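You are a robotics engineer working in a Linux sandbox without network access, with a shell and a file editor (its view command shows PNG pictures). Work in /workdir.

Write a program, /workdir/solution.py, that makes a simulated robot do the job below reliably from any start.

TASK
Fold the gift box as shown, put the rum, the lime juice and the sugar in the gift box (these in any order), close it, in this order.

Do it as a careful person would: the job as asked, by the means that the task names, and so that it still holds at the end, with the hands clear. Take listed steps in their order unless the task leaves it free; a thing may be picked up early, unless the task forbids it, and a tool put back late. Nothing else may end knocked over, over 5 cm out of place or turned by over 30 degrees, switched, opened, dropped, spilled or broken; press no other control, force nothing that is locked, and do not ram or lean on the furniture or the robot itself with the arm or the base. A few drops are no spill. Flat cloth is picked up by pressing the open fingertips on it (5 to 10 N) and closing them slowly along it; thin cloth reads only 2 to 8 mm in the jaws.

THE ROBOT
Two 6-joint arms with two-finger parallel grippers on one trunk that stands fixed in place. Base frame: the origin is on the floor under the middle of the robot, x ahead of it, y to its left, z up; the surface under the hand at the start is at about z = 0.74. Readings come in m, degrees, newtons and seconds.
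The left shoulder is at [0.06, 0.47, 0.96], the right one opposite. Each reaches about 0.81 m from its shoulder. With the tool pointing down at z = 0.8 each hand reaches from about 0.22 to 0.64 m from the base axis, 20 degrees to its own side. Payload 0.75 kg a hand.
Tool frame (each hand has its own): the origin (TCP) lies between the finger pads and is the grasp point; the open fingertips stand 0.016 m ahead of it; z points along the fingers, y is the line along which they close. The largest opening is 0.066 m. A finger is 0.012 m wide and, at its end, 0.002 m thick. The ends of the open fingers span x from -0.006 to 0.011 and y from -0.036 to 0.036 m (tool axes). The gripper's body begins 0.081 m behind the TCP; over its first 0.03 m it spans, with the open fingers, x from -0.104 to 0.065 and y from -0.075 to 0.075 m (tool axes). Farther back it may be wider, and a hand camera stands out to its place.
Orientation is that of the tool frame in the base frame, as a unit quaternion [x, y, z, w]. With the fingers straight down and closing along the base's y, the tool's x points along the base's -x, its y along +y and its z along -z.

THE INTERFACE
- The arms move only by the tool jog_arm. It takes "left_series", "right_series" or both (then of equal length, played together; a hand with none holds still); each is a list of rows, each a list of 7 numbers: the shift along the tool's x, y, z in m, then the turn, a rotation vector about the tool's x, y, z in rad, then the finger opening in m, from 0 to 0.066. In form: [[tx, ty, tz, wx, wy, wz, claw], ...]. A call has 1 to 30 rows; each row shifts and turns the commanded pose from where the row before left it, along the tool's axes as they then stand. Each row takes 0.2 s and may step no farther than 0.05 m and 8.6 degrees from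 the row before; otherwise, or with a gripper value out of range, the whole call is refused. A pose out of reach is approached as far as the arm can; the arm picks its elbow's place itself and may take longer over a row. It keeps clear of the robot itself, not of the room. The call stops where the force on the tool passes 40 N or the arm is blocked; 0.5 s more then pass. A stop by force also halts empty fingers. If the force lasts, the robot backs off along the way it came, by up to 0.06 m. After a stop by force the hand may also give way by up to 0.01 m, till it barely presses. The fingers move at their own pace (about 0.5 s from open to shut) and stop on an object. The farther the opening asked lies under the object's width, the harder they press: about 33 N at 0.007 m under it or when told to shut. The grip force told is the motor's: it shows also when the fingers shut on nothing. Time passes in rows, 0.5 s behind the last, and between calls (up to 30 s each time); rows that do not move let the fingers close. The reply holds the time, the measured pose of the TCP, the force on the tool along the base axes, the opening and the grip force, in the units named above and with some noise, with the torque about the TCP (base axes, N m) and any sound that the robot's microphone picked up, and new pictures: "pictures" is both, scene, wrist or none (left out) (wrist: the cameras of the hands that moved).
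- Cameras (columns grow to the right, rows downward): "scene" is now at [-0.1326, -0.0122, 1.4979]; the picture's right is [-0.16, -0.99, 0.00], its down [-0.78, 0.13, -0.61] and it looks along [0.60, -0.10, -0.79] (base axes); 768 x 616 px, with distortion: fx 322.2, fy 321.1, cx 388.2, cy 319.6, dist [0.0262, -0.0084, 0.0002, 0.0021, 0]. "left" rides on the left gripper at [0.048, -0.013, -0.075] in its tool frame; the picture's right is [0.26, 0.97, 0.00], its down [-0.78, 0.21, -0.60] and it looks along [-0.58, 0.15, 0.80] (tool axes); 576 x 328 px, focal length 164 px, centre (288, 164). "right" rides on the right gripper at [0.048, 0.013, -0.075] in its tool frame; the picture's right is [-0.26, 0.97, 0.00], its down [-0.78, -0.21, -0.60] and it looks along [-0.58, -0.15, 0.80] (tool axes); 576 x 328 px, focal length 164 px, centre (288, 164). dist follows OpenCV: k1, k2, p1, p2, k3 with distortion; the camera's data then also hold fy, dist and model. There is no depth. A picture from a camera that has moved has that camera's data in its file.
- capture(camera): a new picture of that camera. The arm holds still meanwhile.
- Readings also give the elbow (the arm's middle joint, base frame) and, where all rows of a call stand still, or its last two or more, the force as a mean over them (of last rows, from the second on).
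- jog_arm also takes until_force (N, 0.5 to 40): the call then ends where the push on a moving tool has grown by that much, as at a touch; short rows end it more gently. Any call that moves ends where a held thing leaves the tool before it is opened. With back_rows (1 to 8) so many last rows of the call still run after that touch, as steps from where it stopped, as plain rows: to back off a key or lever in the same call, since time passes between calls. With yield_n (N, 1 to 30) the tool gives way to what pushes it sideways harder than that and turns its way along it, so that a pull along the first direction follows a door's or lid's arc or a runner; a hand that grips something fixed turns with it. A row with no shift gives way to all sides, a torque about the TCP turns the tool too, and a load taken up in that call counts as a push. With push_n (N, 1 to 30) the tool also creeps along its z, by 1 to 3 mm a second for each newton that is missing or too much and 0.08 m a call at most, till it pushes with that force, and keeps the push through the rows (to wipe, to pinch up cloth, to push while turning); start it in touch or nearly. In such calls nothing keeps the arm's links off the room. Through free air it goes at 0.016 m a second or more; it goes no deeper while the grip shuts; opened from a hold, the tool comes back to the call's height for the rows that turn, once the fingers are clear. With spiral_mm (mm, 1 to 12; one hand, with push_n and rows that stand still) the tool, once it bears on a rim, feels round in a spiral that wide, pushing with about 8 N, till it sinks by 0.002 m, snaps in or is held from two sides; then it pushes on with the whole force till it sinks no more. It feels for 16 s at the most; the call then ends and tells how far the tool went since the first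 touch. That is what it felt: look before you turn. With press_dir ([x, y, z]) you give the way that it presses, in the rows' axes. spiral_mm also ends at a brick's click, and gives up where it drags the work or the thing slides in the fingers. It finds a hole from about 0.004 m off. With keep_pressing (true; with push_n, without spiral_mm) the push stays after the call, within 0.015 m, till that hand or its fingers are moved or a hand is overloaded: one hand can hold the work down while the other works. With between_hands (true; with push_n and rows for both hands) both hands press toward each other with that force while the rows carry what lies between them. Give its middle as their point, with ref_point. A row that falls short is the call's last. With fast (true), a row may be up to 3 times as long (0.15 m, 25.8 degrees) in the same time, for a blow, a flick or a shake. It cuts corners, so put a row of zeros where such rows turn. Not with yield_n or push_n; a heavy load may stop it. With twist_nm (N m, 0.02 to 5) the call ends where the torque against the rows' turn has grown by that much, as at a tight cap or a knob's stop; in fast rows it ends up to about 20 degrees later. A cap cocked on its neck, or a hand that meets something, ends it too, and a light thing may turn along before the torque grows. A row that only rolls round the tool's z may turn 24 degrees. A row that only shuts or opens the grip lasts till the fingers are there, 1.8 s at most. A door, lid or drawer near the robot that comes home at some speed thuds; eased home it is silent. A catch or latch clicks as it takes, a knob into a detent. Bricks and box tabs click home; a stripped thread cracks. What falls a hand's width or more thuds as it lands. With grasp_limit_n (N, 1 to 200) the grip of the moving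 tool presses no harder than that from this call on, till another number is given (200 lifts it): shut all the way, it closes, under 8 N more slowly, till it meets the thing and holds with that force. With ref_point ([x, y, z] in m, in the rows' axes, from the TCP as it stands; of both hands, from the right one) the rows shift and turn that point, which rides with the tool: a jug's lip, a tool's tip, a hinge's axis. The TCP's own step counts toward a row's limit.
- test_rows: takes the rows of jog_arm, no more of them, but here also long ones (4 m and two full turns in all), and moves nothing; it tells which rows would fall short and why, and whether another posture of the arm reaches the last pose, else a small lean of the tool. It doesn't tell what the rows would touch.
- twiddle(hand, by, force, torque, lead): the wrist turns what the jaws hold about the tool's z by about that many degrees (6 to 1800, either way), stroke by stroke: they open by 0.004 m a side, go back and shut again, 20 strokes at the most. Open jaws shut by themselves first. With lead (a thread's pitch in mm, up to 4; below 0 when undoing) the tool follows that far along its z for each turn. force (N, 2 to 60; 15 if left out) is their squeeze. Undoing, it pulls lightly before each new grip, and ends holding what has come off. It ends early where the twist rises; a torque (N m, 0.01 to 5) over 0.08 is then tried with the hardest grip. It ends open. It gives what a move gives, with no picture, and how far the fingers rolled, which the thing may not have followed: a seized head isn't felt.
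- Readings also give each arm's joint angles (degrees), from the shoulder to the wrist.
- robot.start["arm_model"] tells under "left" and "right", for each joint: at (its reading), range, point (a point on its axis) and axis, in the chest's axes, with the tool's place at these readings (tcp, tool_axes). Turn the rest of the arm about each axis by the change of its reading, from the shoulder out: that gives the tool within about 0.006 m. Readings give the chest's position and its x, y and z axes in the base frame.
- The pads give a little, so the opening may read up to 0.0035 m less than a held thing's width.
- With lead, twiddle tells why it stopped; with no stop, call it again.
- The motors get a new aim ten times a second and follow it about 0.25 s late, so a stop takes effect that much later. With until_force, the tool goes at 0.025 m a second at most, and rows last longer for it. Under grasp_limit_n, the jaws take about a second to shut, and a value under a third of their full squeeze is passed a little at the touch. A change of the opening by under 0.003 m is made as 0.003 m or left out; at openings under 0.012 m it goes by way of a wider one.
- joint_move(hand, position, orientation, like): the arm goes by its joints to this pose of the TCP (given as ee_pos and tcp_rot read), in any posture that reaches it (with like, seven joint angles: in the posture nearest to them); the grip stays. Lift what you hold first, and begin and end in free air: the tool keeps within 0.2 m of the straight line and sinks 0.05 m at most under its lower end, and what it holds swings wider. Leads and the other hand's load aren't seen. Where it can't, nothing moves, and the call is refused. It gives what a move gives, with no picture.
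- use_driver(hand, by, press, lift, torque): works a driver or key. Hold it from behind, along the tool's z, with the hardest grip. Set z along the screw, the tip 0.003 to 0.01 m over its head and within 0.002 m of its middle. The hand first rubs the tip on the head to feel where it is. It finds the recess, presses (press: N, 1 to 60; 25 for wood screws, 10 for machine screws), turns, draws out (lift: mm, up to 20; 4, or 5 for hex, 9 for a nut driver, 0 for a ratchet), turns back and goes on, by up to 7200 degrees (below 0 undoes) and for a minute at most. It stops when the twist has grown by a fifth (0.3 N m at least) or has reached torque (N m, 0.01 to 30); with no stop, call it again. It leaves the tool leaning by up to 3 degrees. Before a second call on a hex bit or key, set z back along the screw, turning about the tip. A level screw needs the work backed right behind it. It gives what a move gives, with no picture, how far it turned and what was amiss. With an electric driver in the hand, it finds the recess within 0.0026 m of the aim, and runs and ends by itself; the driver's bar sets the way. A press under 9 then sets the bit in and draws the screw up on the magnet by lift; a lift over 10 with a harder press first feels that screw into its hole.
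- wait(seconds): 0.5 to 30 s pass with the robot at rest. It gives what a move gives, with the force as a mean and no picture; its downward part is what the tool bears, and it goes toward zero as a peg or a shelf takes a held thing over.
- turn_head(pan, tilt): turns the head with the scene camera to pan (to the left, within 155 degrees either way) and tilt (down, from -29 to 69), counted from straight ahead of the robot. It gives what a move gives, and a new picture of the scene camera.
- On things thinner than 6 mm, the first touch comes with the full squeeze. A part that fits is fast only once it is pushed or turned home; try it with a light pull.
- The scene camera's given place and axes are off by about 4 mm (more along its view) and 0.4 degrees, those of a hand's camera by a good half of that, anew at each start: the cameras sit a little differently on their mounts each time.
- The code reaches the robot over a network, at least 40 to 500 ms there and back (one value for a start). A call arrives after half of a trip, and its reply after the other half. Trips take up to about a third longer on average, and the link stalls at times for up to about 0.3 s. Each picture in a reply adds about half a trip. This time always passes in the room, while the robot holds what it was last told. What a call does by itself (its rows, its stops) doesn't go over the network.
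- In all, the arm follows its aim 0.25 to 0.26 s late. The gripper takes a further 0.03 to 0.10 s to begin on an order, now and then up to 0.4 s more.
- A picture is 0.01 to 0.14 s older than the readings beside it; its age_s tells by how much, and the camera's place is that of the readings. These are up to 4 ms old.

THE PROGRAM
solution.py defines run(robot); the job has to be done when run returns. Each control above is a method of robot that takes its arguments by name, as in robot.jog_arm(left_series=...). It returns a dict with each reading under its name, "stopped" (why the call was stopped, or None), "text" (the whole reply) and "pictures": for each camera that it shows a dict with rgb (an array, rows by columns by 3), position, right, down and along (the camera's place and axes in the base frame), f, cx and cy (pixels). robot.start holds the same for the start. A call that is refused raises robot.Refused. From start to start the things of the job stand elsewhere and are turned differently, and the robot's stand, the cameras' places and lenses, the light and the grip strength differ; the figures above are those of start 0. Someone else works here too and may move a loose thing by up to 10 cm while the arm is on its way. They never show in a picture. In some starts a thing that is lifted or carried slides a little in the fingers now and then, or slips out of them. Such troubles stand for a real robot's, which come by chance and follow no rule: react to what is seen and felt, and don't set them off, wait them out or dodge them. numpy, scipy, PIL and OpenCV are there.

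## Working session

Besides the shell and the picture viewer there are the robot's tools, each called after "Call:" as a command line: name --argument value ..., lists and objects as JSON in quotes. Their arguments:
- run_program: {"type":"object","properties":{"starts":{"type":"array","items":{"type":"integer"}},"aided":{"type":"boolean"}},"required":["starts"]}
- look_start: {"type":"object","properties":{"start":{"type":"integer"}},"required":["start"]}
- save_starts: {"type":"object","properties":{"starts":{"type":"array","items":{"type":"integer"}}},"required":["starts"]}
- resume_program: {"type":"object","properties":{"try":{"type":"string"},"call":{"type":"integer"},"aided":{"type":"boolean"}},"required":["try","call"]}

Start 0 reads:
time: 0.0
left_ee_pos: [0.3515, 0.0487, 1.0321]
left_tcp_rot: [0.001, 1.0, 0.006, -0.004]
left_contact_force: [-1.6, 0.5, -1.0]
left_wrist_torque: [0.0, 0.03, 0.02]
left_gripper_width: 0.066
left_grasp_force: 0.1
left_joint angles: [55.4, 35.2, 0.0, 43.1, 0.0, 102.6, 55.2]
left_elbow: [0.1859, 0.2881, 1.1708]
right_ee_pos: [0.3888, -0.4407, 1.0576]
right_tcp_rot: [-0.001, 1.0, -0.001, -0.005]
right_contact_force: [0.8, 0.2, -0.3]
right_wrist_torque: [0.01, -0.02, 0.02]
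right_gripper_width: 0.066
right_grasp_force: 0.0
right_joint angles: [5.1, -5.1, 0.0, 96.4, 0.0, 89.4, 5.0]
right_elbow: [0.0919, -0.4672, 1.264]
chest position: [-0.0001, -0.0, 0.9601]
chest axes: [[1.0, 0.0, 0.0], [0.0, 1.0, 0.0], [0.0, 0.0, 1.0]]
head pan, tilt: [-9.4, 52.5]
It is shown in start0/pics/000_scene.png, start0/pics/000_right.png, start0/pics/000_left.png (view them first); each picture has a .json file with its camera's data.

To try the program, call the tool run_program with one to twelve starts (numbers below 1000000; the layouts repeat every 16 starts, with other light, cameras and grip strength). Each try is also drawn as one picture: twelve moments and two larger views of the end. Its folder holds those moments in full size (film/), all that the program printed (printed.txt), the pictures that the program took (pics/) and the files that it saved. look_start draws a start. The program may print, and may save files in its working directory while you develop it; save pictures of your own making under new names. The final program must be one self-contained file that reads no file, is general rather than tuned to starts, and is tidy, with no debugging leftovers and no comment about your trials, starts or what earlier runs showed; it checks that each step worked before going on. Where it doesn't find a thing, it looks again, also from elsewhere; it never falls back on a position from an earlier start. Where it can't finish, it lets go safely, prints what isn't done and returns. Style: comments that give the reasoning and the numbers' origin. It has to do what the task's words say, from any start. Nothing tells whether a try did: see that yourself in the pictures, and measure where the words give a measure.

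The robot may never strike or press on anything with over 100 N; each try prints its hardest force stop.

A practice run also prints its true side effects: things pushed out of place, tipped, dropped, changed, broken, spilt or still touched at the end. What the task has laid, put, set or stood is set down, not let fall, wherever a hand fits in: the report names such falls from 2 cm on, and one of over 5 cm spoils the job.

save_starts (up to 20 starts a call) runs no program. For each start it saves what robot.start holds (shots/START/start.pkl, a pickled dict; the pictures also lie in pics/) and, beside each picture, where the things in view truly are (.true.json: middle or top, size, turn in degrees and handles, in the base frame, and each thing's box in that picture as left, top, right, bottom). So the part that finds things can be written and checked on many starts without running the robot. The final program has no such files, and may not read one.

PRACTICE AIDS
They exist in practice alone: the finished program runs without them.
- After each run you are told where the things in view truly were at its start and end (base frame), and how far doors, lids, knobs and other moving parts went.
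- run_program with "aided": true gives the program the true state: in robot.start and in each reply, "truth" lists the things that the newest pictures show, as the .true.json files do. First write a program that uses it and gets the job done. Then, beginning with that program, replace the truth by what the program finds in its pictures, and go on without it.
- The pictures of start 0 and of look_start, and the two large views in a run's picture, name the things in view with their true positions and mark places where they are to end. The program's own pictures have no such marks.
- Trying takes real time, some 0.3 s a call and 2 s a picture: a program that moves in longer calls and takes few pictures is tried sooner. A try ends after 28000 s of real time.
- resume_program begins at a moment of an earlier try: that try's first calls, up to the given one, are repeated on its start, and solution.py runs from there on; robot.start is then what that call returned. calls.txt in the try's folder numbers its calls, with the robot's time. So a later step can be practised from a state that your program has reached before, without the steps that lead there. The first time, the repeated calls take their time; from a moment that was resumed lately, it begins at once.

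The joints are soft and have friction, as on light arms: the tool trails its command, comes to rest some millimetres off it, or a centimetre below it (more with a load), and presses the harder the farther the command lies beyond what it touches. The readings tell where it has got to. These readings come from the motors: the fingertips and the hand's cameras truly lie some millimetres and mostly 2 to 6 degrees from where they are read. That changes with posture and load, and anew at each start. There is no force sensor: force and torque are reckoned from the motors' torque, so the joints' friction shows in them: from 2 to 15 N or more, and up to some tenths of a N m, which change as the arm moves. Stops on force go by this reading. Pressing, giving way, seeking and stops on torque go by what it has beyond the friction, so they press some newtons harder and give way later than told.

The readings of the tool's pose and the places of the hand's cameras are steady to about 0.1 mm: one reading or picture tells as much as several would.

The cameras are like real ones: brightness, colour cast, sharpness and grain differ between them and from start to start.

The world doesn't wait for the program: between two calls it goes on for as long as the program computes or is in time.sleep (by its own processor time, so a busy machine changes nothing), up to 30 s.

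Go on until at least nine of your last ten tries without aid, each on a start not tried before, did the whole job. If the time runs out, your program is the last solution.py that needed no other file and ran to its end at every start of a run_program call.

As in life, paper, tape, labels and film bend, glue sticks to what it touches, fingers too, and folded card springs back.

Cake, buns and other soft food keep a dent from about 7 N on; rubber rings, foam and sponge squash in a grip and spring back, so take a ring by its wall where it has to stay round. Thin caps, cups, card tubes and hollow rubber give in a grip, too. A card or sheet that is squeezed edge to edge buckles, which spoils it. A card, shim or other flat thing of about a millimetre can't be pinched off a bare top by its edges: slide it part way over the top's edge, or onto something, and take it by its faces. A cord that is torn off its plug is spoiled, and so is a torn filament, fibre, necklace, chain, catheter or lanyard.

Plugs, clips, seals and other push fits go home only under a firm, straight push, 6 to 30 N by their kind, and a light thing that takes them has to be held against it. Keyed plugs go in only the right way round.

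```bash
cd /workdir; ls -laR . | head -50; for f in start0/pics/*.json; do echo $f; cat $f; echo; done; nproc; free -g; python3 -V; pip list 2>/dev/null
```

```text
.:
total 16
drwxr-xr-x  4 agent agent 4096 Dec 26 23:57 .
drwxr-xr-x 22 root  root  4096 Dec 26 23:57 ..
drwxr-xr-x  2 agent agent 4096 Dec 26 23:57 pics
drwxr-xr-x  3 agent agent 4096 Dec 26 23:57 start0

./pics:
total 8
drwxr-xr-x 2 agent agent 4096 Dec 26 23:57 .
drwxr-xr-x 4 agent agent 4096 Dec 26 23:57 ..

./start0:
total 12
drwxr-xr-x 3 agent agent 4096 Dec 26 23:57 .
drwxr-xr-x 4 agent agent 4096 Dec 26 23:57 ..
drwxr-xr-x 2 agent agent 4096 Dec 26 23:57 pics

./start0/pics:
total 1152
drwxr-xr-x 2 agent agent   4096 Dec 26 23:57 .
drwxr-xr-x 3 agent agent   4096 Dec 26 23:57 ..
-rw-r--r-- 1 agent agent    197 Jan  1  1970 000_left.json
-rw-r--r-- 1 agent agent 273129 Jan  1  1970 000_left.png
-rw-r--r-- 1 agent agent    200 Jan  1  1970 000_right.json
-rw-r--r-- 1 agent agent 264516 Jan  1  1970 000_right.png
-rw-r--r-- 1 agent agent    279 Jan  1  1970 000_scene.json
-rw-r--r-- 1 agent agent 615363 Jan  1  1970 000_scene.png
start0/pics/000_left.json
{"position": [0.3053, 0.0349, 1.1071], "right": [-0.2546, 0.967, 0.0147], "down": [0.7815, 0.1967, 0.5921], "along": [0.5696, 0.1622, -0.8057], "f": 164.0, "cx": 288.0, "cy": 164.0, "age_s": 0.021}
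start0/pics/000_right.json
{"position": [0.3428, -0.4268, 1.1317], "right": [0.2549, 0.9669, -0.0039], "down": [0.7835, -0.2042, 0.5868], "along": [0.5667, -0.1527, -0.8097], "f": 164.0, "cx": 288.0, "cy": 164.0, "age_s": 0.04}
start0/pics/000_scene.json
{"position": [-0.1326, -0.0122, 1.4979], "right": [-0.1626, -0.9867, 0.0], "down": [-0.7823, 0.1289, -0.6094], "along": [0.6013, -0.0991, -0.7929], "f": 322.2, "cx": 388.2, "cy": 319.6, "fy": 321.1, "dist": [0.0262, -0.0084, 0.0002, 0.0021, 0], "model": "radial", "age_s": 0.038}
2
               total        used        free      shared  buff/cache   available
Mem:               3           0           3           0           0           3
Swap:              0           0           0
Python 3.13.15
```

View /workdir/start0/pics/000_scene.png

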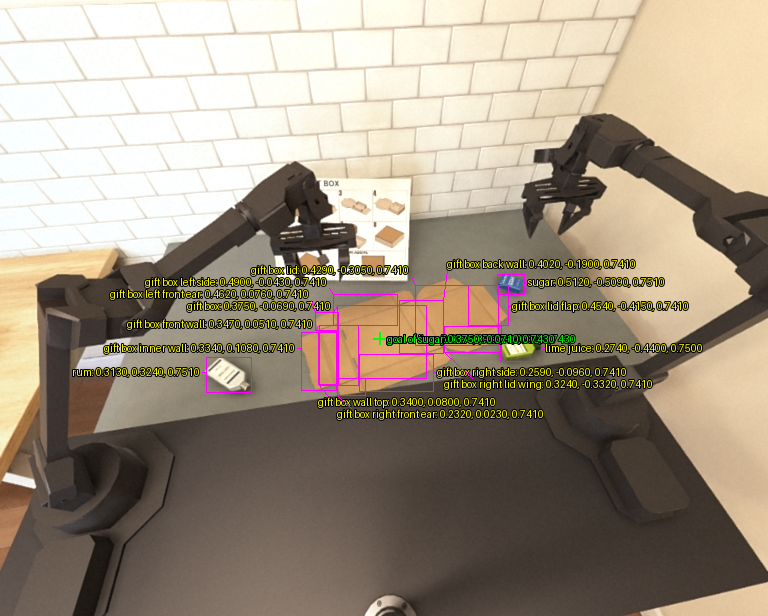

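View /workdir/start0/pics/000_right.png

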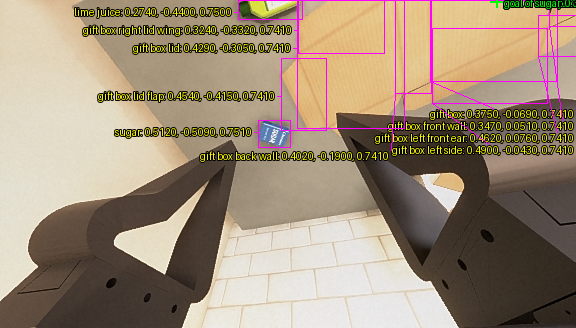

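View /workdir/start0/pics/000_left.png

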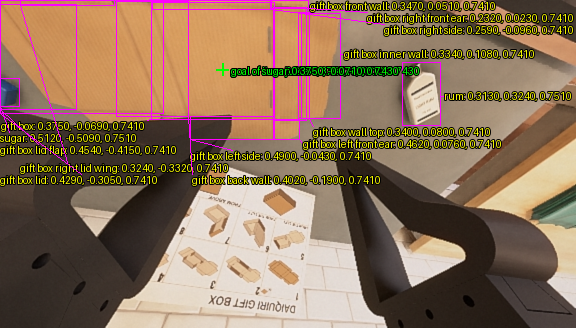

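Call:
save_starts --starts '[0,1,2,3,4,5,6,7,8,9,10,11,12,13,14,15]'

```text
shots/0: start.pkl, pics/000_scene.true.json, pics/000_right.true.json, pics/000_left.true.json
shots/1: start.pkl, pics/000_scene.true.json, pics/000_right.true.json, pics/000_left.true.json
shots/2: start.pkl, pics/000_scene.true.json, pics/000_right.true.json, pics/000_left.true.json
shots/3: start.pkl, pics/000_scene.true.json, pics/000_right.true.json, pics/000_left.true.json
shots/4: start.pkl, pics/000_scene.true.json, pics/000_right.true.json, pics/000_left.true.json
shots/5: start.pkl, pics/000_scene.true.json, pics/000_right.true.json, pics/000_left.true.json
shots/6: start.pkl, pics/000_scene.true.json, pics/000_right.true.json, pics/000_left.true.json
shots/7: start.pkl, pics/000_scene.true.json, pics/000_right.true.json, pics/000_left.true.json
shots/8: start.pkl, pics/000_scene.true.json, pics/000_right.true.json, pics/000_left.true.json
shots/9: start.pkl, pics/000_scene.true.json, pics/000_right.true.json, pics/000_left.true.json
shots/10: start.pkl, pics/000_scene.true.json, pics/000_right.true.json, pics/000_left.true.json
shots/11: start.pkl, pics/000_scene.true.json, pics/000_right.true.json, pics/000_left.true.json
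shots/12: start.pkl, pics/000_scene.true.json, pics/000_right.true.json, pics/000_left.true.json
shots/13: start.pkl, pics/000_scene.true.json, pics/000_right.true.json, pics/000_left.true.json
shots/14: start.pkl, pics/000_scene.true.json, pics/000_right.true.json, pics/000_left.true.json
shots/15: start.pkl, pics/000_scene.true.json, pics/000_right.true.json, pics/000_left.true.json
```

```bash
cd /workdir; ls -R shots/0; cat shots/0/pics/000_scene.true.json; python3 -c "
import pickle,pprint
d=pickle.load(open('shots/0/start.pkl','rb'))
for k,v in d.items():
    if k=='pictures':
        for c,p in v.items(): print(c,{a:(b if a!='rgb' else b.shape) for a,b in p.items()})
    else: print(k); pprint.pprint(v,width=200)
"; python3 -c "import numpy,scipy,cv2,PIL;print(numpy.__version__,scipy.__version__,cv2.__version__,PIL.__version__)"; python3 -c "import matplotlib"; python3 -c "import mujoco"
```

```text
shots/0:
pics
start.pkl

shots/0/pics:
000_left.json
000_left.png
000_left.true.json
000_right.json
000_right.png
000_right.true.json
000_scene.json
000_scene.png
000_scene.true.json
{"time_s": 0.0, "things": [{"name": "gift box", "centre": [0.375, -0.069, 0.741], "size": [0.183, 0.193, 0.003], "yaw": -167.0, "tilt": 0, "foot_top_z": [0.74, 0.743], "box": [337, 305, 426, 378]}, {"name": "rum", "centre": [0.313, 0.324, 0.751], "size": [0.052, 0.125, 0.022], "yaw": 140.0, "tilt": 0, "foot_top_z": [0.74, 0.762], "box": [206, 357, 251, 392]}, {"name": "gift box inside", "top": [0.375, -0.071, 0.743], "size": [0.156, 0.156], "yaw": -167.0}, {"name": "lime juice", "centre": [0.274, -0.44, 0.75], "size": [0.044, 0.105, 0.02], "yaw": -178.0, "tilt": 0, "foot_top_z": [0.74, 0.76], "box": [500, 340, 541, 361]}, {"name": "sugar", "centre": [0.512, -0.509, 0.751], "size": [0.05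, 0.07, 0.022], "yaw": -35.0, "tilt": 0, "foot_top_z": [0.74, 0.762], "box": [497, 274, 524, 294]}, {"name": "gift box front wall", "centre": [0.347, 0.051, 0.741], "moves": "turns", "axis": [0.97, 0.22, 0.0], "pivot": [0.353, 0.025, 0.741], "now": -0.0, "shut_open": [90.0, 0.0], "box": [319, 325, 358, 385]}, {"name": "gift box wall top", "centre": [0.34, 0.08, 0.741], "moves": "turns", "axis": [0.97, 0.22, 0.0], "pivot": [0.341, 0.076, 0.741], "now": -0.0, "shut_open": [90.0, 0.0], "box": [318, 331, 338, 384]}, {"name": "gift box inner wall", "centre": [0.334, 0.108, 0.741], "handles": [[0.33, 0.126, 0.741]], "moves": "turns", "axis": [0.97, 0.22, 0.0], "pivot": [0.339, 0.083, 0.741], "now": -0.0, "shut_open": [90.0, 0.0], "box": [301, 332, 336, 390]}, {"name": "gift box left front ear", "centre": [0.462, 0.076, 0.741], "handles": [[0.447, 0.096, 0.741]], "moves": "turns", "axis": [0.97, 0.22, 0.0], "pivot": [0.469, 0.048, 0.741], "now": -0.0, "shut_open": [90.0, 0.0], "box": [315, 312, 338, 330]}, {"name": "gift box right front ear", "centre": [0.232, 0.023, 0.741], "handles": [[0.231, 0.046, 0.741]], "moves": "turns", "axis": [0.97, 0.22, 0.0], "pivot": [0.238, -0.005, 0.741], "now": -0.0, "shut_open": [90.0, 0.0], "box": [337, 378, 365, 395]}, {"name": "gift box lid flap", "centre": [0.454, -0.415, 0.741], "handles": [[0.458, -0.43, 0.741]], "moves": "turns", "axis": [-0.97, -0.22, 0.0], "pivot": [0.449, -0.394, 0.741], "now": 0.0, "shut_open": [90.0, 0.0], "box": [468, 285, 508, 325]}, {"name": "gift box left side", "centre": [0.49, -0.043, 0.741], "moves": "turns", "axis": [0.22, -0.97, 0.0], "pivot": [0.464, -0.049, 0.741], "now": 0.0, "shut_open": [90.0, 0.0], "box": [333, 294, 397, 325]}, {"name": "gift box right side", "centre": [0.259, -0.096, 0.741], "moves":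 "turns", "axis": [-0.22, 0.97, 0.0], "pivot": [0.285, -0.09, 0.741], "now": 0.0, "shut_open": [90.0, 0.0], "box": [359, 354, 433, 391]}, {"name": "gift box right lid wing", "centre": [0.324, -0.332, 0.741], "handles": [[0.312, -0.348, 0.741]], "moves": "turns", "axis": [-0.22, 0.97, 0.0], "pivot": [0.344, -0.324, 0.741], "now": 0.0, "shut_open": [90.0, 0.0], "box": [444, 326, 501, 352]}, {"name": "gift box lid", "centre": [0.429, -0.305, 0.741], "moves": "turns", "axis": [-0.97, -0.22, 0.0], "pivot": [0.408, -0.215, 0.741], "now": 0.0, "shut_open": [90.0, 0.0], "box": [415, 285, 498, 345]}, {"name": "gift box back wall", "centre": [0.402, -0.19, 0.741], "moves": "turns", "axis": [-0.97, -0.22, 0.0], "pivot": [0.396, -0.164, 0.741], "now": -0.0, "shut_open": [90.0, 0.0], "box": [399, 300, 443, 353]}]}stopped
None
text
('time: 0.0\n'
 'left_ee_pos: [0.3515, 0.0487, 1.0321]\n'
 'left_tcp_rot: [0.001, 1.0, 0.006, -0.004]\n'
 'left_contact_force: [-1.6, 0.5, -1.0]\n'
 'left_wrist_torque: [0.0, 0.03, 0.02]\n'
 'left_gripper_width: 0.066\n'
 'left_grasp_force: 0.1\n'
 'left_joint angles: [55.4, 35.2, 0.0, 43.1, 0.0, 102.6, 55.2]\n'
 'left_elbow: [0.1859, 0.2881, 1.1708]\n'
 'right_ee_pos: [0.3888, -0.4407, 1.0576]\n'
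 'right_tcp_rot: [-0.001, 1.0, -0.001, -0.005]\n'
 'right_contact_force: [0.8, 0.2, -0.3]\n'
 'right_wrist_torque: [0.01, -0.02, 0.02]\n'
 'right_gripper_width: 0.066\n'
 'right_grasp_force: 0.0\n'
 'right_joint angles: [5.1, -5.1, 0.0, 96.4, 0.0, 89.4, 5.0]\n'
 'right_elbow: [0.0919, -0.4672, 1.264]\n'
 'chest position: [-0.0001, -0.0, 0.9601]\n'
 'chest axes: [[1.0, 0.0, 0.0], [0.0, 1.0, 0.0], [0.0, 0.0, 1.0]]\n'
 'head pan, tilt: [-9.4, 52.5]')
time
0.0
left_ee_pos
[0.3515, 0.0487, 1.0321]
left_tcp_rot
[0.001, 1.0, 0.006, -0.004]
left_contact_force
[-1.6, 0.5, -1.0]
left_wrist_torque
[0.0, 0.03, 0.02]
left_gripper_width
0.066
left_grasp_force
0.1
left_joint angles
[55.4, 35.2, 0.0, 43.1, 0.0, 102.6, 55.2]
left_elbow
[0.1859, 0.2881, 1.1708]
right_ee_pos
[0.3888, -0.4407, 1.0576]
right_tcp_rot
[-0.001, 1.0, -0.001, -0.005]
right_contact_force
[0.8, 0.2, -0.3]
right_wrist_torque
[0.01, -0.02, 0.02]
right_gripper_width
0.066
right_grasp_force
0.0
right_joint angles
[5.1, -5.1, 0.0, 96.4, 0.0, 89.4, 5.0]
right_elbow
[0.0919, -0.4672, 1.264]
chest position
[-0.0001, -0.0, 0.9601]
chest axes
[[1.0, 0.0, 0.0], [0.0, 1.0, 0.0], [0.0, 0.0, 1.0]]
head pan, tilt
[-9.4, 52.5]
scene {'position': array([-0.1326, -0.0122,  1.4979]), 'right': array([-0.1626, -0.9867,  0.    ]), 'down': array([-0.7823,  0.1289, -0.6094]), 'along': array([ 0.6013, -0.0991, -0.7929]), 'f': 322.2, 'cx': 388.2, 'cy': 319.6, 'fy': 321.1, 'dist': array([ 0.0262, -0.0084,  0.0002,  0.0021,  0.    ]), 'model': 'radial', 'age_s': 0.038, 'rgb': (616, 768, 3)}
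right {'position': array([ 0.3428, -0.4268,  1.1317]), 'right': array([ 0.2549,  0.9669, -0.0039]), 'down': array([ 0.7835, -0.2042,  0.5868]), 'along': array([ 0.5667, -0.1527, -0.8097]), 'f': 164.0, 'cx': 288.0, 'cy': 164.0, 'age_s': 0.04, 'rgb': (328, 576, 3)}
left {'position': array([0.3053, 0.0349, 1.1071]), 'right': array([-0.2546,  0.967 ,  0.0147]), 'down': array([0.7815, 0.1967, 0.5921]), 'along': array([ 0.5696,  0.1622, -0.8057]), 'f': 164.0, 'cx': 288.0, 'cy': 164.0, 'age_s': 0.021, 'rgb': (328, 576, 3)}
arm_model
{'left': {'at': [55.36, 35.21, 0.01, 43.09, -0.02, 102.56, 55.22],
          'axis': [[0.0, 0.0, -1.0], [0.8227, 0.5685, 0.0], [0.0, 0.0, 0.0], [0.8227, 0.5685, 0.0], [-0.5567, 0.8056, -0.2028], [0.8227, 0.5685, 0.0003], [0.0083, -0.0126, 0.9999]],
          'point': [[0.06, 0.47, -0.0481], [0.06, 0.47, 0.0], [0.06, 0.47, 0.0], [0.186, 0.2877, 0.2108], [0.2973, 0.1266, 0.2513], [0.353, 0.046, 0.2716], [0.3521, 0.0473, 0.1669]],
          'range': [[-175.0, 175.0], [-104.0, 70.0], [0.0, 0.0], [2.0, 178.0], [-175.0, 175.0], [-105.0, 126.0], [-175.0, 175.0]],
          'slides': [False, False, False, False, False, False, False],
          'tcp': [0.3514, 0.0485, 0.0719],
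          'tool_axes': [[-1.0, 0.0014, 0.0075], [0.0015, 0.9999, 0.0125], [-0.0075, 0.0125, -0.9999]]},
 'right': {'at': [5.13, -5.11, 0.0, 96.43, 0.0, 89.37, 5.02],
           'axis': [[0.0, 0.0, 1.0], [-0.0893, 0.996, 0.0], [0.0, 0.0, 0.0], [-0.0893, 0.996, 0.0], [0.9957, 0.0893, -0.023], [-0.0893, 0.996, 0.0001], [-0.0119, -0.001, -0.9999]],
           'point': [[0.06, -0.47, -0.048], [0.06, -0.47, 0.0], [0.06, -0.47, 0.0], [0.0925, -0.4671, 0.3041], [0.2916, -0.4492, 0.2995], [0.3912, -0.4403, 0.2972], [0.3899, -0.4404, 0.1925]],
           'range': [[-175.0, 175.0], [-104.0, 70.0], [0.0, 0.0], [2.0, 178.0], [-175.0, 175.0], [-105.0, 126.0], [-175.0, 175.0]],
           'slides': [False, False, False, False, False, False, False],
           'tcp': [0.3889, -0.4405, 0.0975],
           'tool_axes': [[-0.9999, -0.001, 0.0111], [-0.001, 1.0, -0.001], [-0.0111, -0.001, -0.9999]]}}
2.3.5 1.16.1 4.12.0 12.3.0Traceback (most recent call last):
  File "<string>", line 1, in <module>
    import matplotlib
ModuleNotFoundError: No module named 'matplotlib'
```

```bash
cd /workdir; python3 -c "import mujoco; print(mujoco.__version__)"; python3 - <<'E'
from PIL import Image
import numpy as np
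ims=[Image.open(f'shots/{i}/pics/000_scene.png').crop((84,120,684,470)) for i in range(16)]
for k in range(2):
    W=Image.new('RGB',(1200,1400))
    for j in range(8):
        W.paste(ims[k*8+j],((j%2)*600,(j//2)*350))
    W.save(f'/tmp/m{k}.png')
im=Image.open('shots/0/pics/000_left.png'); im.rotate(180).resize((1728,984),Image.LANCZOS).save('/tmp/l0.png')
E
```

```text
3.10.0
```

View /tmp/m0.png

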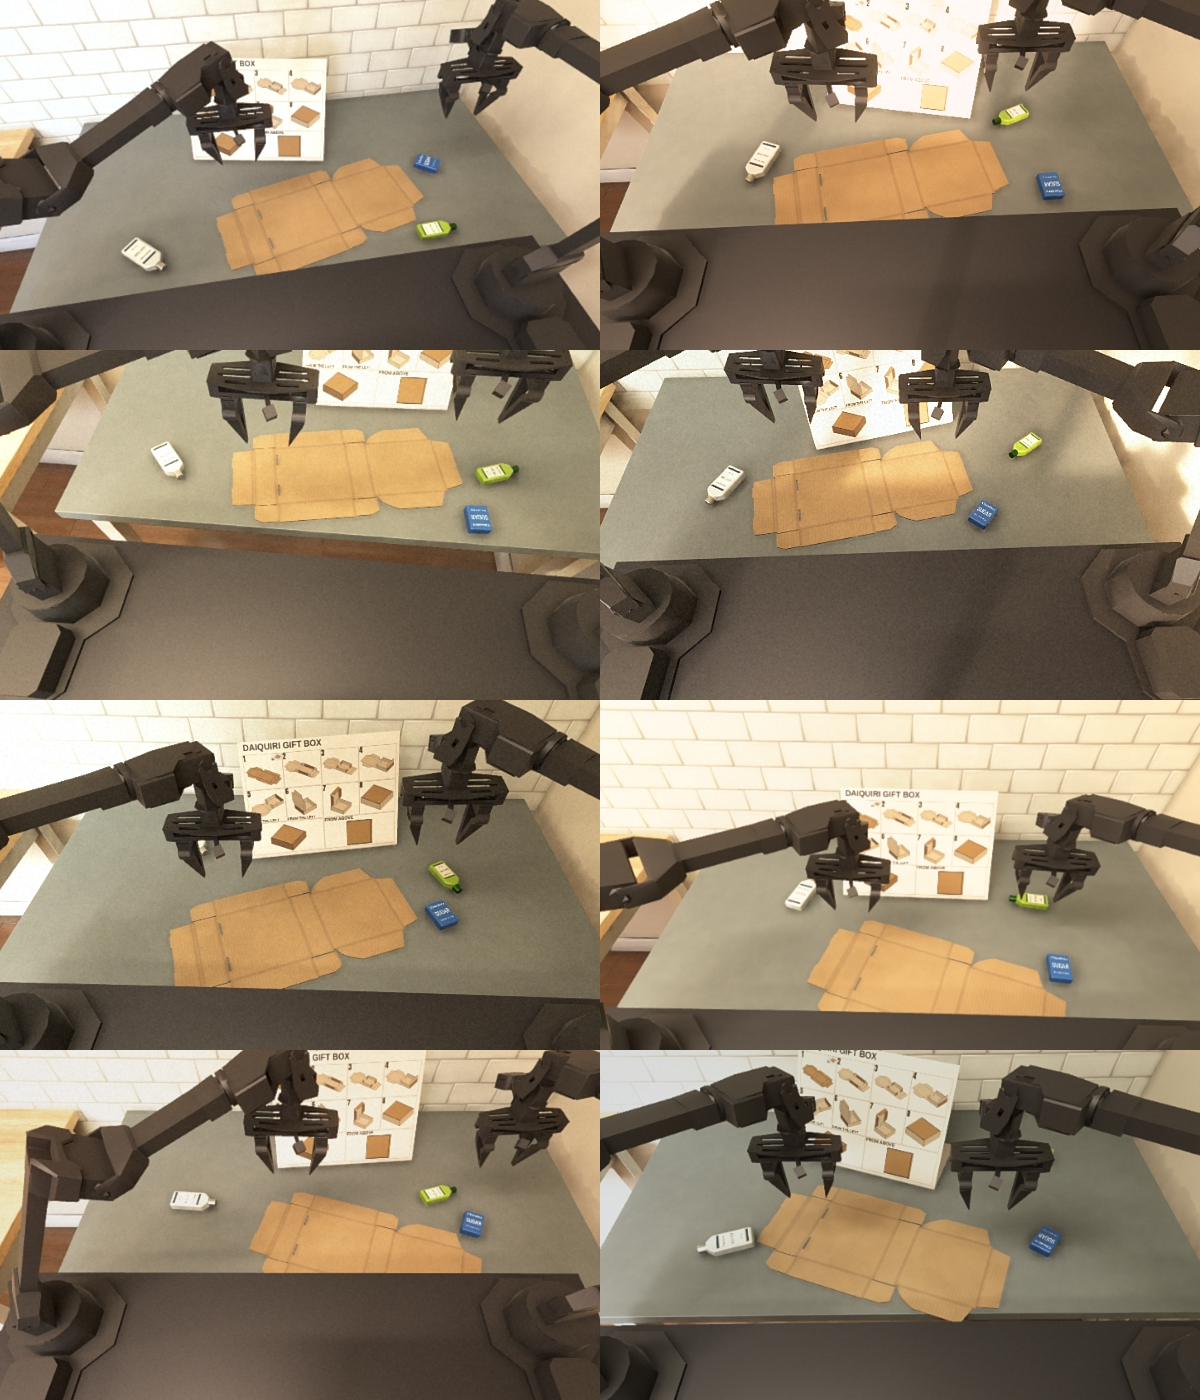

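View /tmp/m1.png

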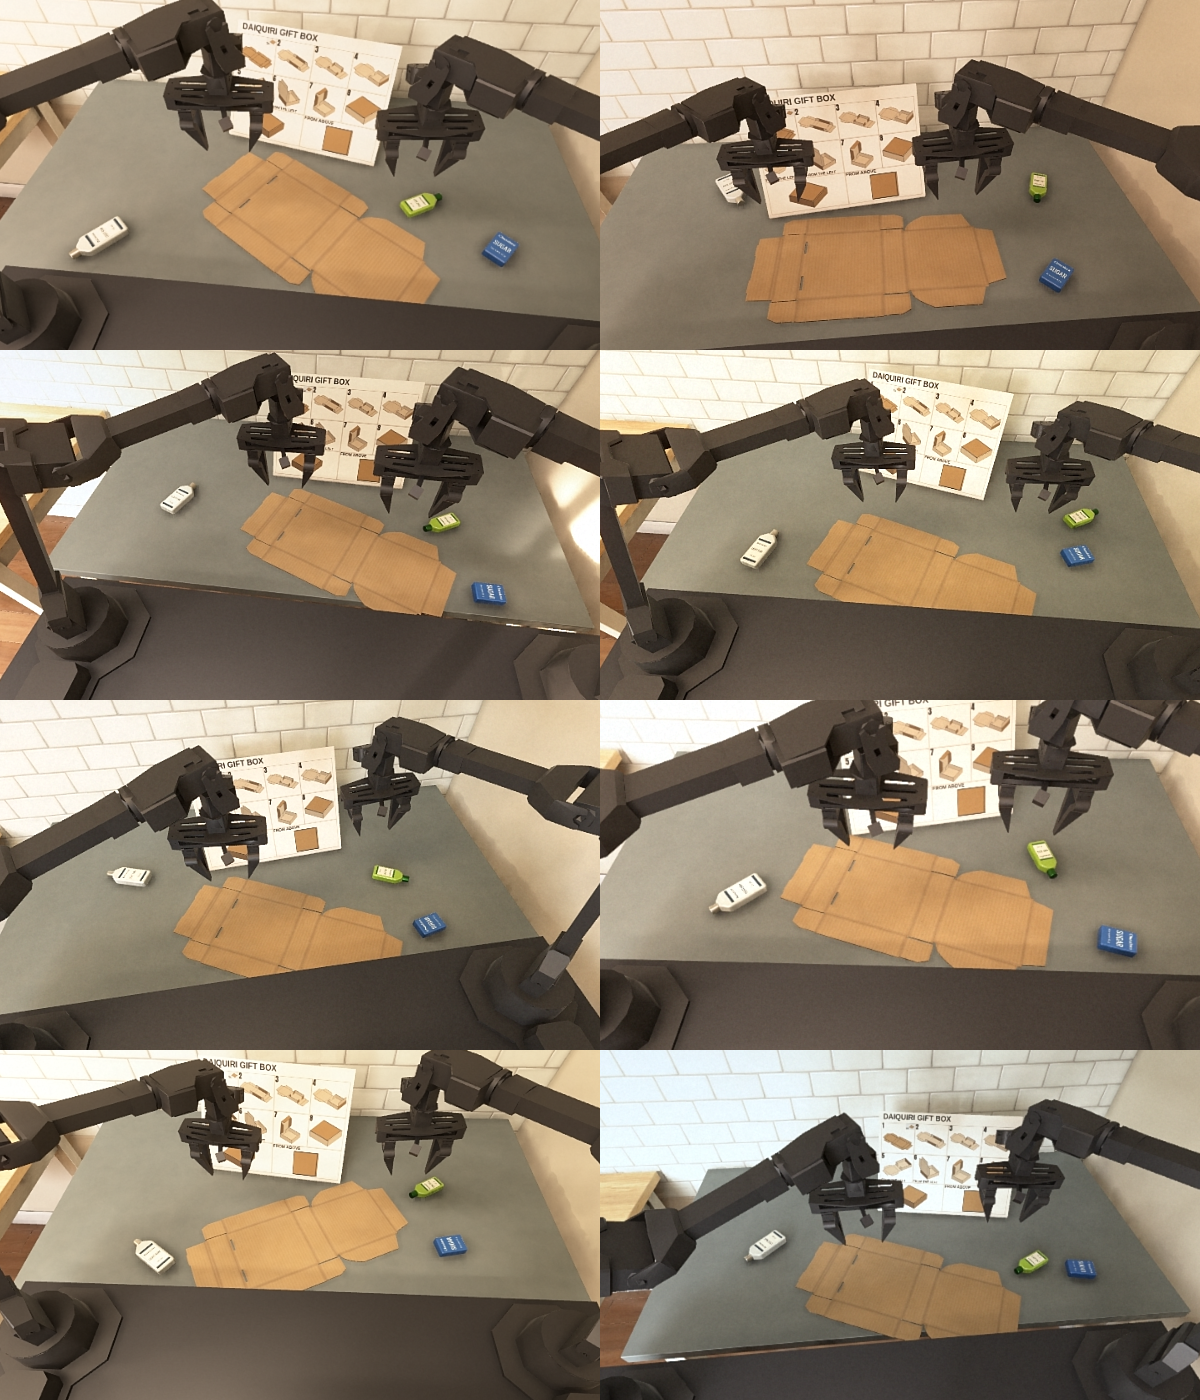

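View /tmp/l0.png

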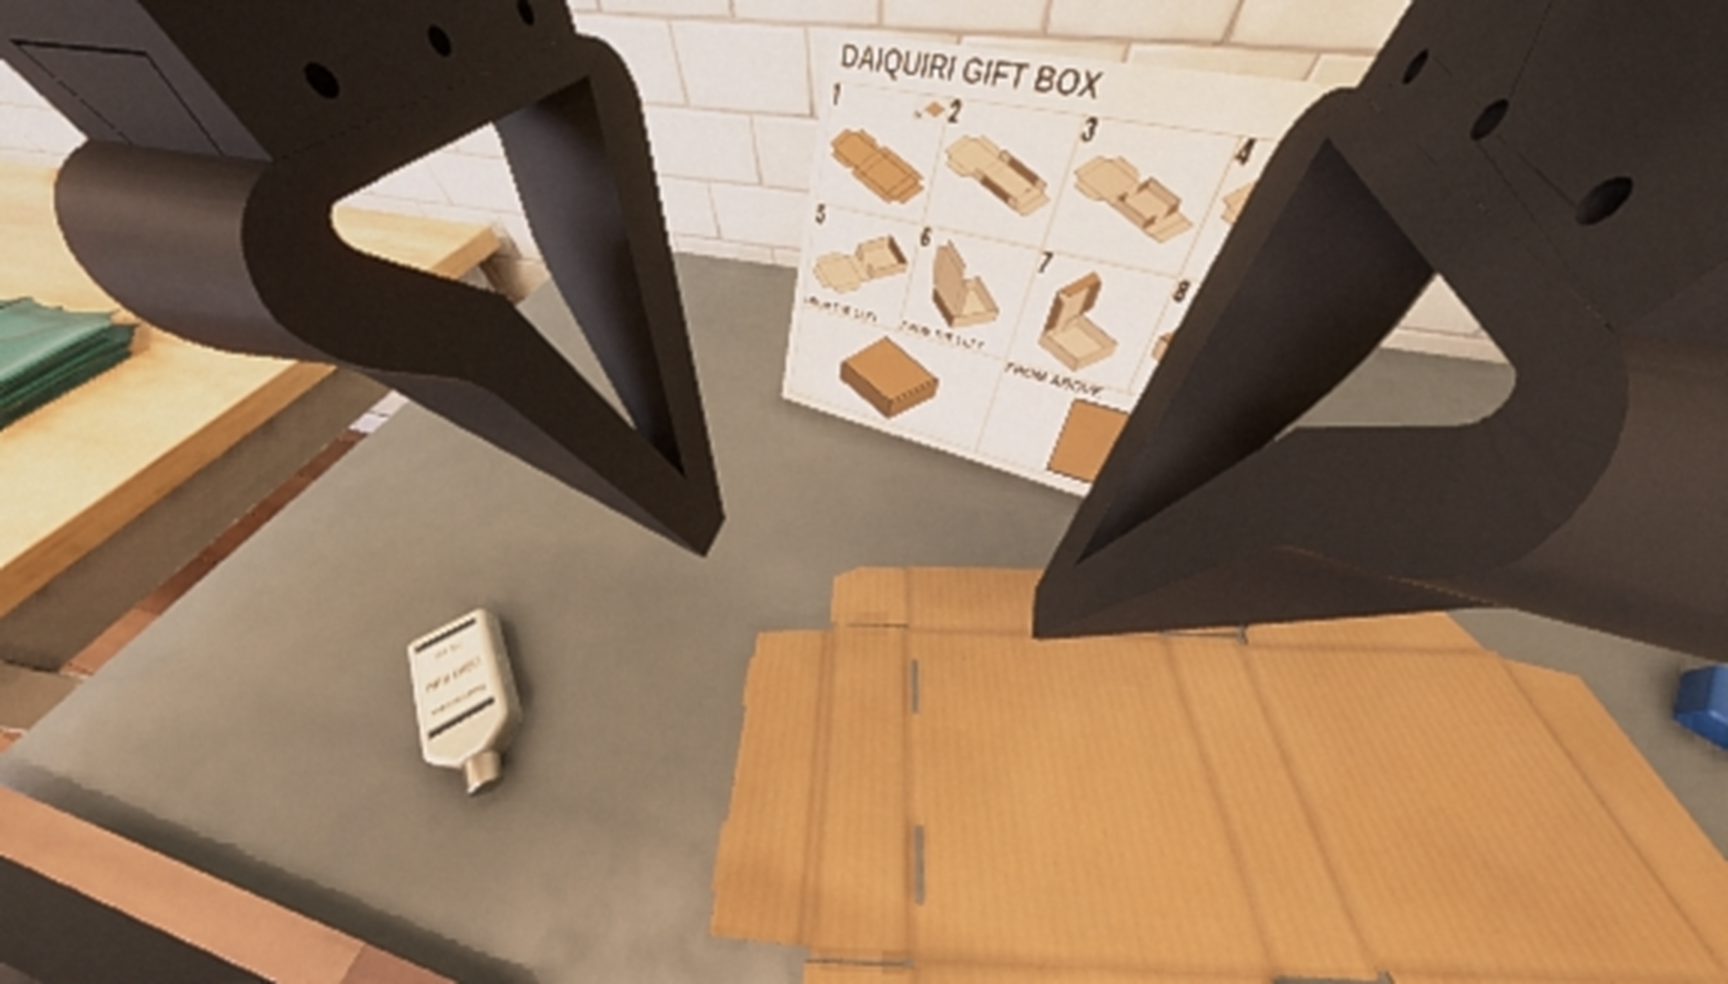

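```bash
cd /workdir; python3 - <<'E'
import json,pickle,numpy as np
for i in range(16):
    T={}
    for c in ['left','right','scene']:
        for t in json.load(open(f'shots/{i}/pics/000_{c}.true.json'))['things']: T[t['name']]=t
    d=pickle.load(open(f'shots/{i}/start.pkl','rb'))
    b=T['gift box']
    print(i,b['centre'],b['size'],b['yaw'],b['foot_top_z'],T.get('gift box inside',{}).get('size'),'| chest',d['chest position'],d['head pan, tilt'])
    for n in ['rum','lime juice','sugar']:
        t=T.get(n)
        if t: print('     ',n,t['centre'],t['size'],t['yaw'])
    if i==0: names=set(T)
    print('      extra',set(T)-names)
E
```

```text
0 [0.375, -0.069, 0.741] [0.183, 0.193, 0.003] -167.0 [0.74, 0.743] [0.156, 0.156] | chest [-0.0001, -0.0, 0.9601] [-9.4, 52.5]
      rum [0.313, 0.324, 0.751] [0.052, 0.125, 0.022] 140.0
      lime juice [0.274, -0.44, 0.75] [0.044, 0.105, 0.02] -178.0
      sugar [0.512, -0.509, 0.751] [0.05, 0.07, 0.022] -35.0
      extra set()
1 [0.311, 0.087, 0.741] [0.183, 0.193, 0.003] -170.0 [0.74, 0.743] [0.156, 0.156] | chest [-0.0002, -0.0, 0.9601] [-3.0, 60.7]
      rum [0.401, 0.343, 0.751] [0.052, 0.125, 0.022] 69.0
      lime juice [0.532, -0.341, 0.75] [0.044, 0.105, 0.02] 23.0
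      sugar [0.294, -0.395, 0.751] [0.05, 0.07, 0.022] 91.0
      extra {'gift box left lid wing', 'gift box right back ear'}
2 [0.467, 0.046, 0.741] [0.183, 0.193, 0.003] -170.0 [0.74, 0.743] [0.156, 0.156] | chest [-0.0, 0.0001, 0.9602] [5.2, 62.4]
      rum [0.461, 0.421, 0.751] [0.052, 0.125, 0.022] 130.0
      lime juice [0.501, -0.428, 0.75] [0.044, 0.105, 0.02] -160.0
      sugar [0.352, -0.358, 0.751] [0.05, 0.07, 0.022] 93.0
      extra {'gift box left lid wing', 'gift box right back ear'}
3 [0.406, 0.18, 0.741] [0.183, 0.193, 0.003] -170.0 [0.74, 0.743] [0.156, 0.156] | chest [0.0001, -0.0001, 0.9599] [-2.3, 63.3]
      rum [0.437, 0.473, 0.751] [0.052, 0.125, 0.022] 61.0
      lime juice [0.546, -0.368, 0.75] [0.044, 0.105, 0.02] 36.0
      sugar [0.319, -0.218, 0.751] [0.05, 0.07, 0.022] -130.0
      extra {'gift box right back ear'}
4 [0.354, 0.116, 0.741] [0.183, 0.193, 0.003] -160.0 [0.74, 0.743] [0.156, 0.156] | chest [-0.0, 0.0002, 0.96] [2.0, 51.8]
      rum [0.667, 0.346, 0.751] [0.052, 0.125, 0.022] 132.0
      lime juice [0.549, -0.358, 0.75] [0.044, 0.105, 0.02] 116.0
      sugar [0.424, -0.319, 0.751] [0.05, 0.07, 0.022] -66.0
      extra {'gift box right back ear'}
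5 [0.308, 0.027, 0.741] [0.183, 0.193, 0.003] 162.0 [0.74, 0.743] [0.156, 0.156] | chest [0.0001, 0.0001, 0.9597] [1.6, 47.5]
      rum [0.582, 0.317, 0.751] [0.052, 0.125, 0.022] -109.0
      lime juice [0.564, -0.332, 0.75] [0.044, 0.105, 0.02] -9.0
      sugar [0.34, -0.358, 0.751] [0.05, 0.07, 0.022] -97.0
      extra {'gift box left lid wing', 'gift box left back ear'}
6 [0.31, -0.081, 0.741] [0.183, 0.193, 0.003] 162.0 [0.74, 0.743] [0.156, 0.156] | chest [-0.0001, -0.0001, 0.96] [0.2, 59.8]
      rum [0.446, 0.311, 0.751] [0.052, 0.125, 0.022] 176.0
      lime juice [0.476, -0.393, 0.75] [0.044, 0.105, 0.02] -163.0
      sugar [0.368, -0.46, 0.751] [0.05, 0.07, 0.022] -113.0
      extra {'gift box left lid wing', 'gift box left back ear'}
7 [0.445, 0.128, 0.741] [0.183, 0.193, 0.003] 160.0 [0.74, 0.743] [0.156, 0.156] | chest [-0.0002, 0.0001, 0.9602] [-0.7, 54.4]
      rum [0.425, 0.418, 0.751] [0.052, 0.125, 0.022] 18.0
      lime juice [0.71, -0.382, 0.75] [0.044, 0.105, 0.02] 52.0
      sugar [0.423, -0.338, 0.751] [0.05, 0.07, 0.022] 54.0
      extra {'gift box left lid wing', 'gift box right back ear'}
8 [0.431, 0.099, 0.741] [0.183, 0.193, 0.003] 146.0 [0.74, 0.743] [0.156, 0.156] | chest [-0.0001, -0.0, 0.9599] [5.2, 51.5]
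      rum [0.298, 0.509, 0.751] [0.052, 0.125, 0.022] 49.0
      lime juice [0.48, -0.233, 0.75] [0.044, 0.105, 0.02] -150.0
      sugar [0.364, -0.393, 0.751] [0.05, 0.07, 0.022] -129.0
      extra {'gift box left lid wing', 'gift box left back ear', 'gift box right back ear'}
9 [0.406, 0.096, 0.741] [0.183, 0.193, 0.003] 180.0 [0.74, 0.743] [0.156, 0.156] | chest [-0.0001, -0.0001, 0.9601] [-4.7, 45.8]
      rum [0.667, 0.404, 0.751] [0.052, 0.125, 0.022] 123.0
      lime juice [0.609, -0.444, 0.75] [0.044, 0.105, 0.02] 69.0
      sugar [0.325, -0.393, 0.751] [0.05, 0.07, 0.022] -136.0
      extra {'gift box right back ear'}
10 [0.432, 0.045, 0.741] [0.183, 0.193, 0.003] 157.0 [0.74, 0.743] [0.156, 0.156] | chest [-0.0002, 0.0001, 0.9598] [6.9, 55.0]
      rum [0.528, 0.478, 0.751] [0.052, 0.125, 0.022] -114.0
      lime juice [0.513, -0.306, 0.75] [0.044, 0.105, 0.02] 28.0
      sugar [0.296, -0.397, 0.751] [0.05, 0.07, 0.022] 179.0
      extra {'gift box right back ear'}
11 [0.338, 0.08, 0.741] [0.183, 0.193, 0.003] 161.0 [0.74, 0.743] [0.156, 0.156] | chest [-0.0001, 0.0001, 0.9601] [4.4, 55.0]
      rum [0.363, 0.434, 0.751] [0.052, 0.125, 0.022] -108.0
      lime juice [0.547, -0.469, 0.75] [0.044, 0.105, 0.02] -152.0
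      sugar [0.403, -0.423, 0.751] [0.05, 0.07, 0.022] -164.0
      extra {'gift box left lid wing', 'gift box left back ear'}
12 [0.366, 0.044, 0.741] [0.183, 0.193, 0.003] 153.0 [0.74, 0.743] [0.156, 0.156] | chest [-0.0001, -0.0002, 0.9599] [-9.0, 52.5]
      rum [0.598, 0.412, 0.751] [0.052, 0.125, 0.022] -18.0
      lime juice [0.479, -0.361, 0.75] [0.044, 0.105, 0.02] 154.0
      sugar [0.292, -0.407, 0.751] [0.05, 0.07, 0.022] 14.0
      extra {'gift box left lid wing', 'gift box left back ear', 'gift box right back ear'}
13 [0.405, 0.076, 0.741] [0.183, 0.193, 0.003] 163.0 [0.74, 0.743] [0.156, 0.156] | chest [0.0, 0.0, 0.96] [1.6, 55.1]
      rum [0.378, 0.393, 0.751] [0.052, 0.125, 0.022] 42.0
      lime juice [0.505, -0.307, 0.75] [0.044, 0.105, 0.02] 105.0
      sugar [0.287, -0.418, 0.751] [0.05, 0.07, 0.022] 164.0
      extra {'gift box left lid wing', 'gift box left back ear', 'gift box right back ear'}
14 [0.34, 0.096, 0.741] [0.183, 0.193, 0.003] -155.0 [0.74, 0.743] [0.156, 0.156] | chest [0.0, 0.0, 0.9601] [1.6, 57.9]
      rum [0.304, 0.4, 0.751] [0.052, 0.125, 0.022] -36.0
      lime juice [0.56, -0.338, 0.75] [0.044, 0.105, 0.02] 31.0
      sugar [0.362, -0.371, 0.751] [0.05, 0.07, 0.022] 12.0
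      extra {'gift box left back ear'}
15 [0.399, 0.014, 0.741] [0.183, 0.193, 0.003] 157.0 [0.74, 0.743] [0.156, 0.156] | chest [0.0, -0.0002, 0.96] [-5.4, 50.2]
      rum [0.544, 0.342, 0.751] [0.052, 0.125, 0.022] 46.0
      lime juice [0.417, -0.416, 0.75] [0.044, 0.105, 0.02] 27.0
      sugar [0.387, -0.548, 0.751] [0.05, 0.07, 0.022] 169.0
      extra {'gift box left lid wing', 'gift box left back ear', 'gift box right back ear'}
```

```bash
cd /workdir; python3 - <<'E'
import json,pickle,numpy as np,collections
acc=collections.defaultdict(list)
for i in range(16):
    T={}
    for c in ['left','right','scene']:
        for t in json.load(open(f'shots/{i}/pics/000_{c}.true.json'))['things']: T[t['name']]=t
    b=T['gift box']; 
    d=np.array(T['gift box inner wall']['centre'][:2])-np.array(T['gift box lid flap']['centre'][:2])
    a=np.arctan2(d[1],d[0])-np.pi/2
    R=np.array([[np.cos(a),-np.sin(a),0],[np.sin(a),np.cos(a),0],[0,0,1]])
    o=np.array(b['centre']); o[2]=0.74
    print(i,np.degrees(a).round(2))
    for n,t in T.items():
        if n.startswith('gift box '):
            for k in ['centre','pivot','top']:
                if k in t: acc[n,k].append(R.T@(np.array(t[k])-o))
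            if 'handles' in t: acc[n,'handle'].append(R.T@(np.array(t['handles'][0])-o))
            if 'axis' in t: acc[n,'axis'].append(R.T@np.array(t['axis'])/1000)
for k,v in sorted(acc.items()): print(k,(np.mean(v,0)*1000).round(1),(np.std(v,0)*1000).round(1),len(v))
E
```

```text
0 12.92Traceback (most recent call last):
  File "<stdin>", line 8, in <module>
KeyError: 'gift box inner wall'
```

```bash
cd /workdir; python3 - <<'E'
import json,pickle,numpy as np,collections
acc=collections.defaultdict(list)
for i in range(16):
    T={}
    for c in ['left','right','scene']:
        for t in json.load(open(f'shots/{i}/pics/000_{c}.true.json'))['things']: T[t['name']]=t
    b=T['gift box']; 
    if 'gift box front wall' not in T or 'gift box lid' not in T: continue
    d=np.array(T['gift box front wall']['centre'][:2])-np.array(T['gift box lid']['centre'][:2])
    a=np.arctan2(d[1],d[0])-np.pi/2
    R=np.array([[np.cos(a),-np.sin(a),0],[np.sin(a),np.cos(a),0],[0,0,1]])
    o=np.array(b['centre']); o[2]=0.74
    print(i,np.degrees(a).round(2))
    for n,t in T.items():
        if n.startswith('gift box '):
            for k in ['centre','pivot','top']:
                if k in t: acc[n,k].append(R.T@(np.array(t[k])-o))
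            if 'handles' in t: acc[n,'handle'].append(R.T@(np.array(t['handles'][0])-o))
            if 'axis' in t: acc[n,'axis'].append(R.T@np.array(t['axis'])/1000)
for k,v in sorted(acc.items()): print(k,(np.mean(v,0)*1000).round(1),(np.std(v,0)*1000).round(1),len(v))
E
```

```text
0 12.97
1 10.6
2 9.95
3 10.11
5 -18.39
6 -17.74
7 -19.88
8 -33.82
9 -0.31
10 -22.56
11 -19.03
12 -26.92
13 -16.4
14 25.51
15 -22.77
('gift box back wall', 'axis') [-1. -0.  0.] [0. 0. 0.] 14
('gift box back wall', 'centre') [-1.000e-01 -1.233e+02  1.000e+00] [0.4 0.5 0. ] 14
('gift box back wall', 'pivot') [ -0.1 -96.7   1. ] [0.4 0.5 0. ] 14
('gift box front wall', 'axis') [ 1. -0.  0.] [0. 0. 0.] 15
('gift box front wall', 'centre') [-1.000e-01  1.233e+02  1.000e+00] [0.3 0.3 0. ] 15
('gift box front wall', 'pivot') [ 0.  96.7  1. ] [0.4 0.4 0. ] 15
('gift box inner wall', 'axis') [ 1. -0.  0.] [0. 0. 0.] 9
('gift box inner wall', 'centre') [  0.  182.3   1. ] [0.3 0.5 0. ] 9
('gift box inner wall', 'handle') [1.000e-01 2.006e+02 1.000e+00] [0.5 0.6 0. ] 9
('gift box inner wall', 'pivot') [ -0.  156.4   1. ] [0.5 0.3 0. ] 9
('gift box inside', 'top') [-0.1 -1.6  3. ] [0.5 0.5 0. ] 15
('gift box left back ear', 'axis') [-1. -0.  0.] [0. 0. 0.] 8
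('gift box left back ear', 'centre') [ 118.  -122.2    1. ] [0.4 0.4 0. ] 8
('gift box left back ear', 'handle') [ 107.3 -145.2    1. ] [0.2 0.4 0. ] 8
('gift box left back ear', 'pivot') [118.9 -93.1   1. ] [0.3 0.3 0. ] 8
('gift box left front ear', 'axis') [ 1. -0.  0.] [0. 0. 0.] 6
('gift box left front ear', 'centre') [117.6 122.4   1. ] [0.5 0.5 0. ] 6
('gift box left front ear', 'handle') [107.2 145.2   1. ] [0.5 0.5 0. ] 6
('gift box left front ear', 'pivot') [118.4  93.2   1. ] [0.4 0.4 0. ] 6
('gift box left lid wing', 'axis') [-0. -1.  0.] [0. 0. 0.] 10
('gift box left lid wing', 'centre') [ 107.9 -244.8    1. ] [0.4 0.4 0. ] 10
('gift box left lid wing', 'handle') [ 124.1 -256.9    1. ] [0.3 0.4 0. ] 10
('gift box left lid wing', 'pivot') [  87.1 -241.1    1. ] [0.4 0.4 0. ] 10
('gift box left side', 'axis') [ 0. -1.  0.] [0. 0. 0.] 9
('gift box left side', 'centre') [1.18e+02 1.00e-01 1.00e+00] [0.3 0.4 0. ] 9
('gift box left side', 'pivot') [91.3 -0.1  1. ] [0.3 0.3 0. ] 9
('gift box lid', 'axis') [-1.  0.  0.] [0. 0. 0.] 15
('gift box lid', 'centre') [-1.000e-01 -2.413e+02  1.000e+00] [0.3 0.4 0. ] 15
('gift box lid', 'pivot') [-1.000e-01 -1.496e+02  1.000e+00] [0.4 0.5 0. ] 15
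('gift box lid flap', 'axis') [-1. -0.  0.] [0. 0. 0.] 14
('gift box lid flap', 'centre') [-1.000e-01 -3.546e+02  1.000e+00] [0.4 0.4 0. ] 14
('gift box lid flap', 'handle') [-1.000e-01 -3.696e+02  1.000e+00] [0.5 0.5 0. ] 14
('gift box lid flap', 'pivot') [-1.000e-01 -3.326e+02  1.000e+00] [0.5 0.6 0. ] 14
('gift box right back ear', 'axis') [-1.  0.  0.] [0. 0. 0.] 10
('gift box right back ear', 'centre') [-118.1 -122.5    1. ] [0.3 0.4 0. ] 10
('gift box right back ear', 'handle') [-113.8 -145.1    1. ] [0.4 0.5 0. ] 10
('gift box right back ear', 'pivot') [-118.9  -93.1    1. ] [0.3 0.7 0. ] 10
('gift box right front ear', 'axis') [ 1. -0.  0.] [0. 0. 0.] 14
('gift box right front ear', 'centre') [-118.1  122.5    1. ] [0.4 0.4 0. ] 14
('gift box right front ear', 'handle') [-113.8  145.1    1. ] [0.4 0.4 0. ] 14
('gift box right front ear', 'pivot') [-118.7   93.2    1. ] [0.4 0.3 0. ] 14
('gift box right lid wing', 'axis') [0. 1. 0.] [0. 0. 0.] 11
('gift box right lid wing', 'centre') [-108.2 -244.8    1. ] [0.4 0.5 0. ] 11
('gift box right lid wing', 'handle') [-124.3 -257.     1. ] [0.5 0.5 0. ] 11
('gift box right lid wing', 'pivot') [ -87.3 -241.2    1. ] [0.4 0.5 0. ] 11
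('gift box right side', 'axis') [0. 1. 0.] [0. 0. 0.] 15
('gift box right side', 'centre') [-118.1    0.     1. ] [0.5 0.5 0. ] 15
('gift box right side', 'pivot') [-91.6   0.2   1. ] [0.4 0.3 0. ] 15
('gift box wall top', 'axis') [ 1. -0.  0.] [0. 0. 0.] 15
('gift box wall top', 'centre') [ -0.  153.1   1. ] [0.5 0.3 0. ] 15
('gift box wall top', 'pivot') [ -0.  149.5   1. ] [0.5 0.4 0. ] 15
```

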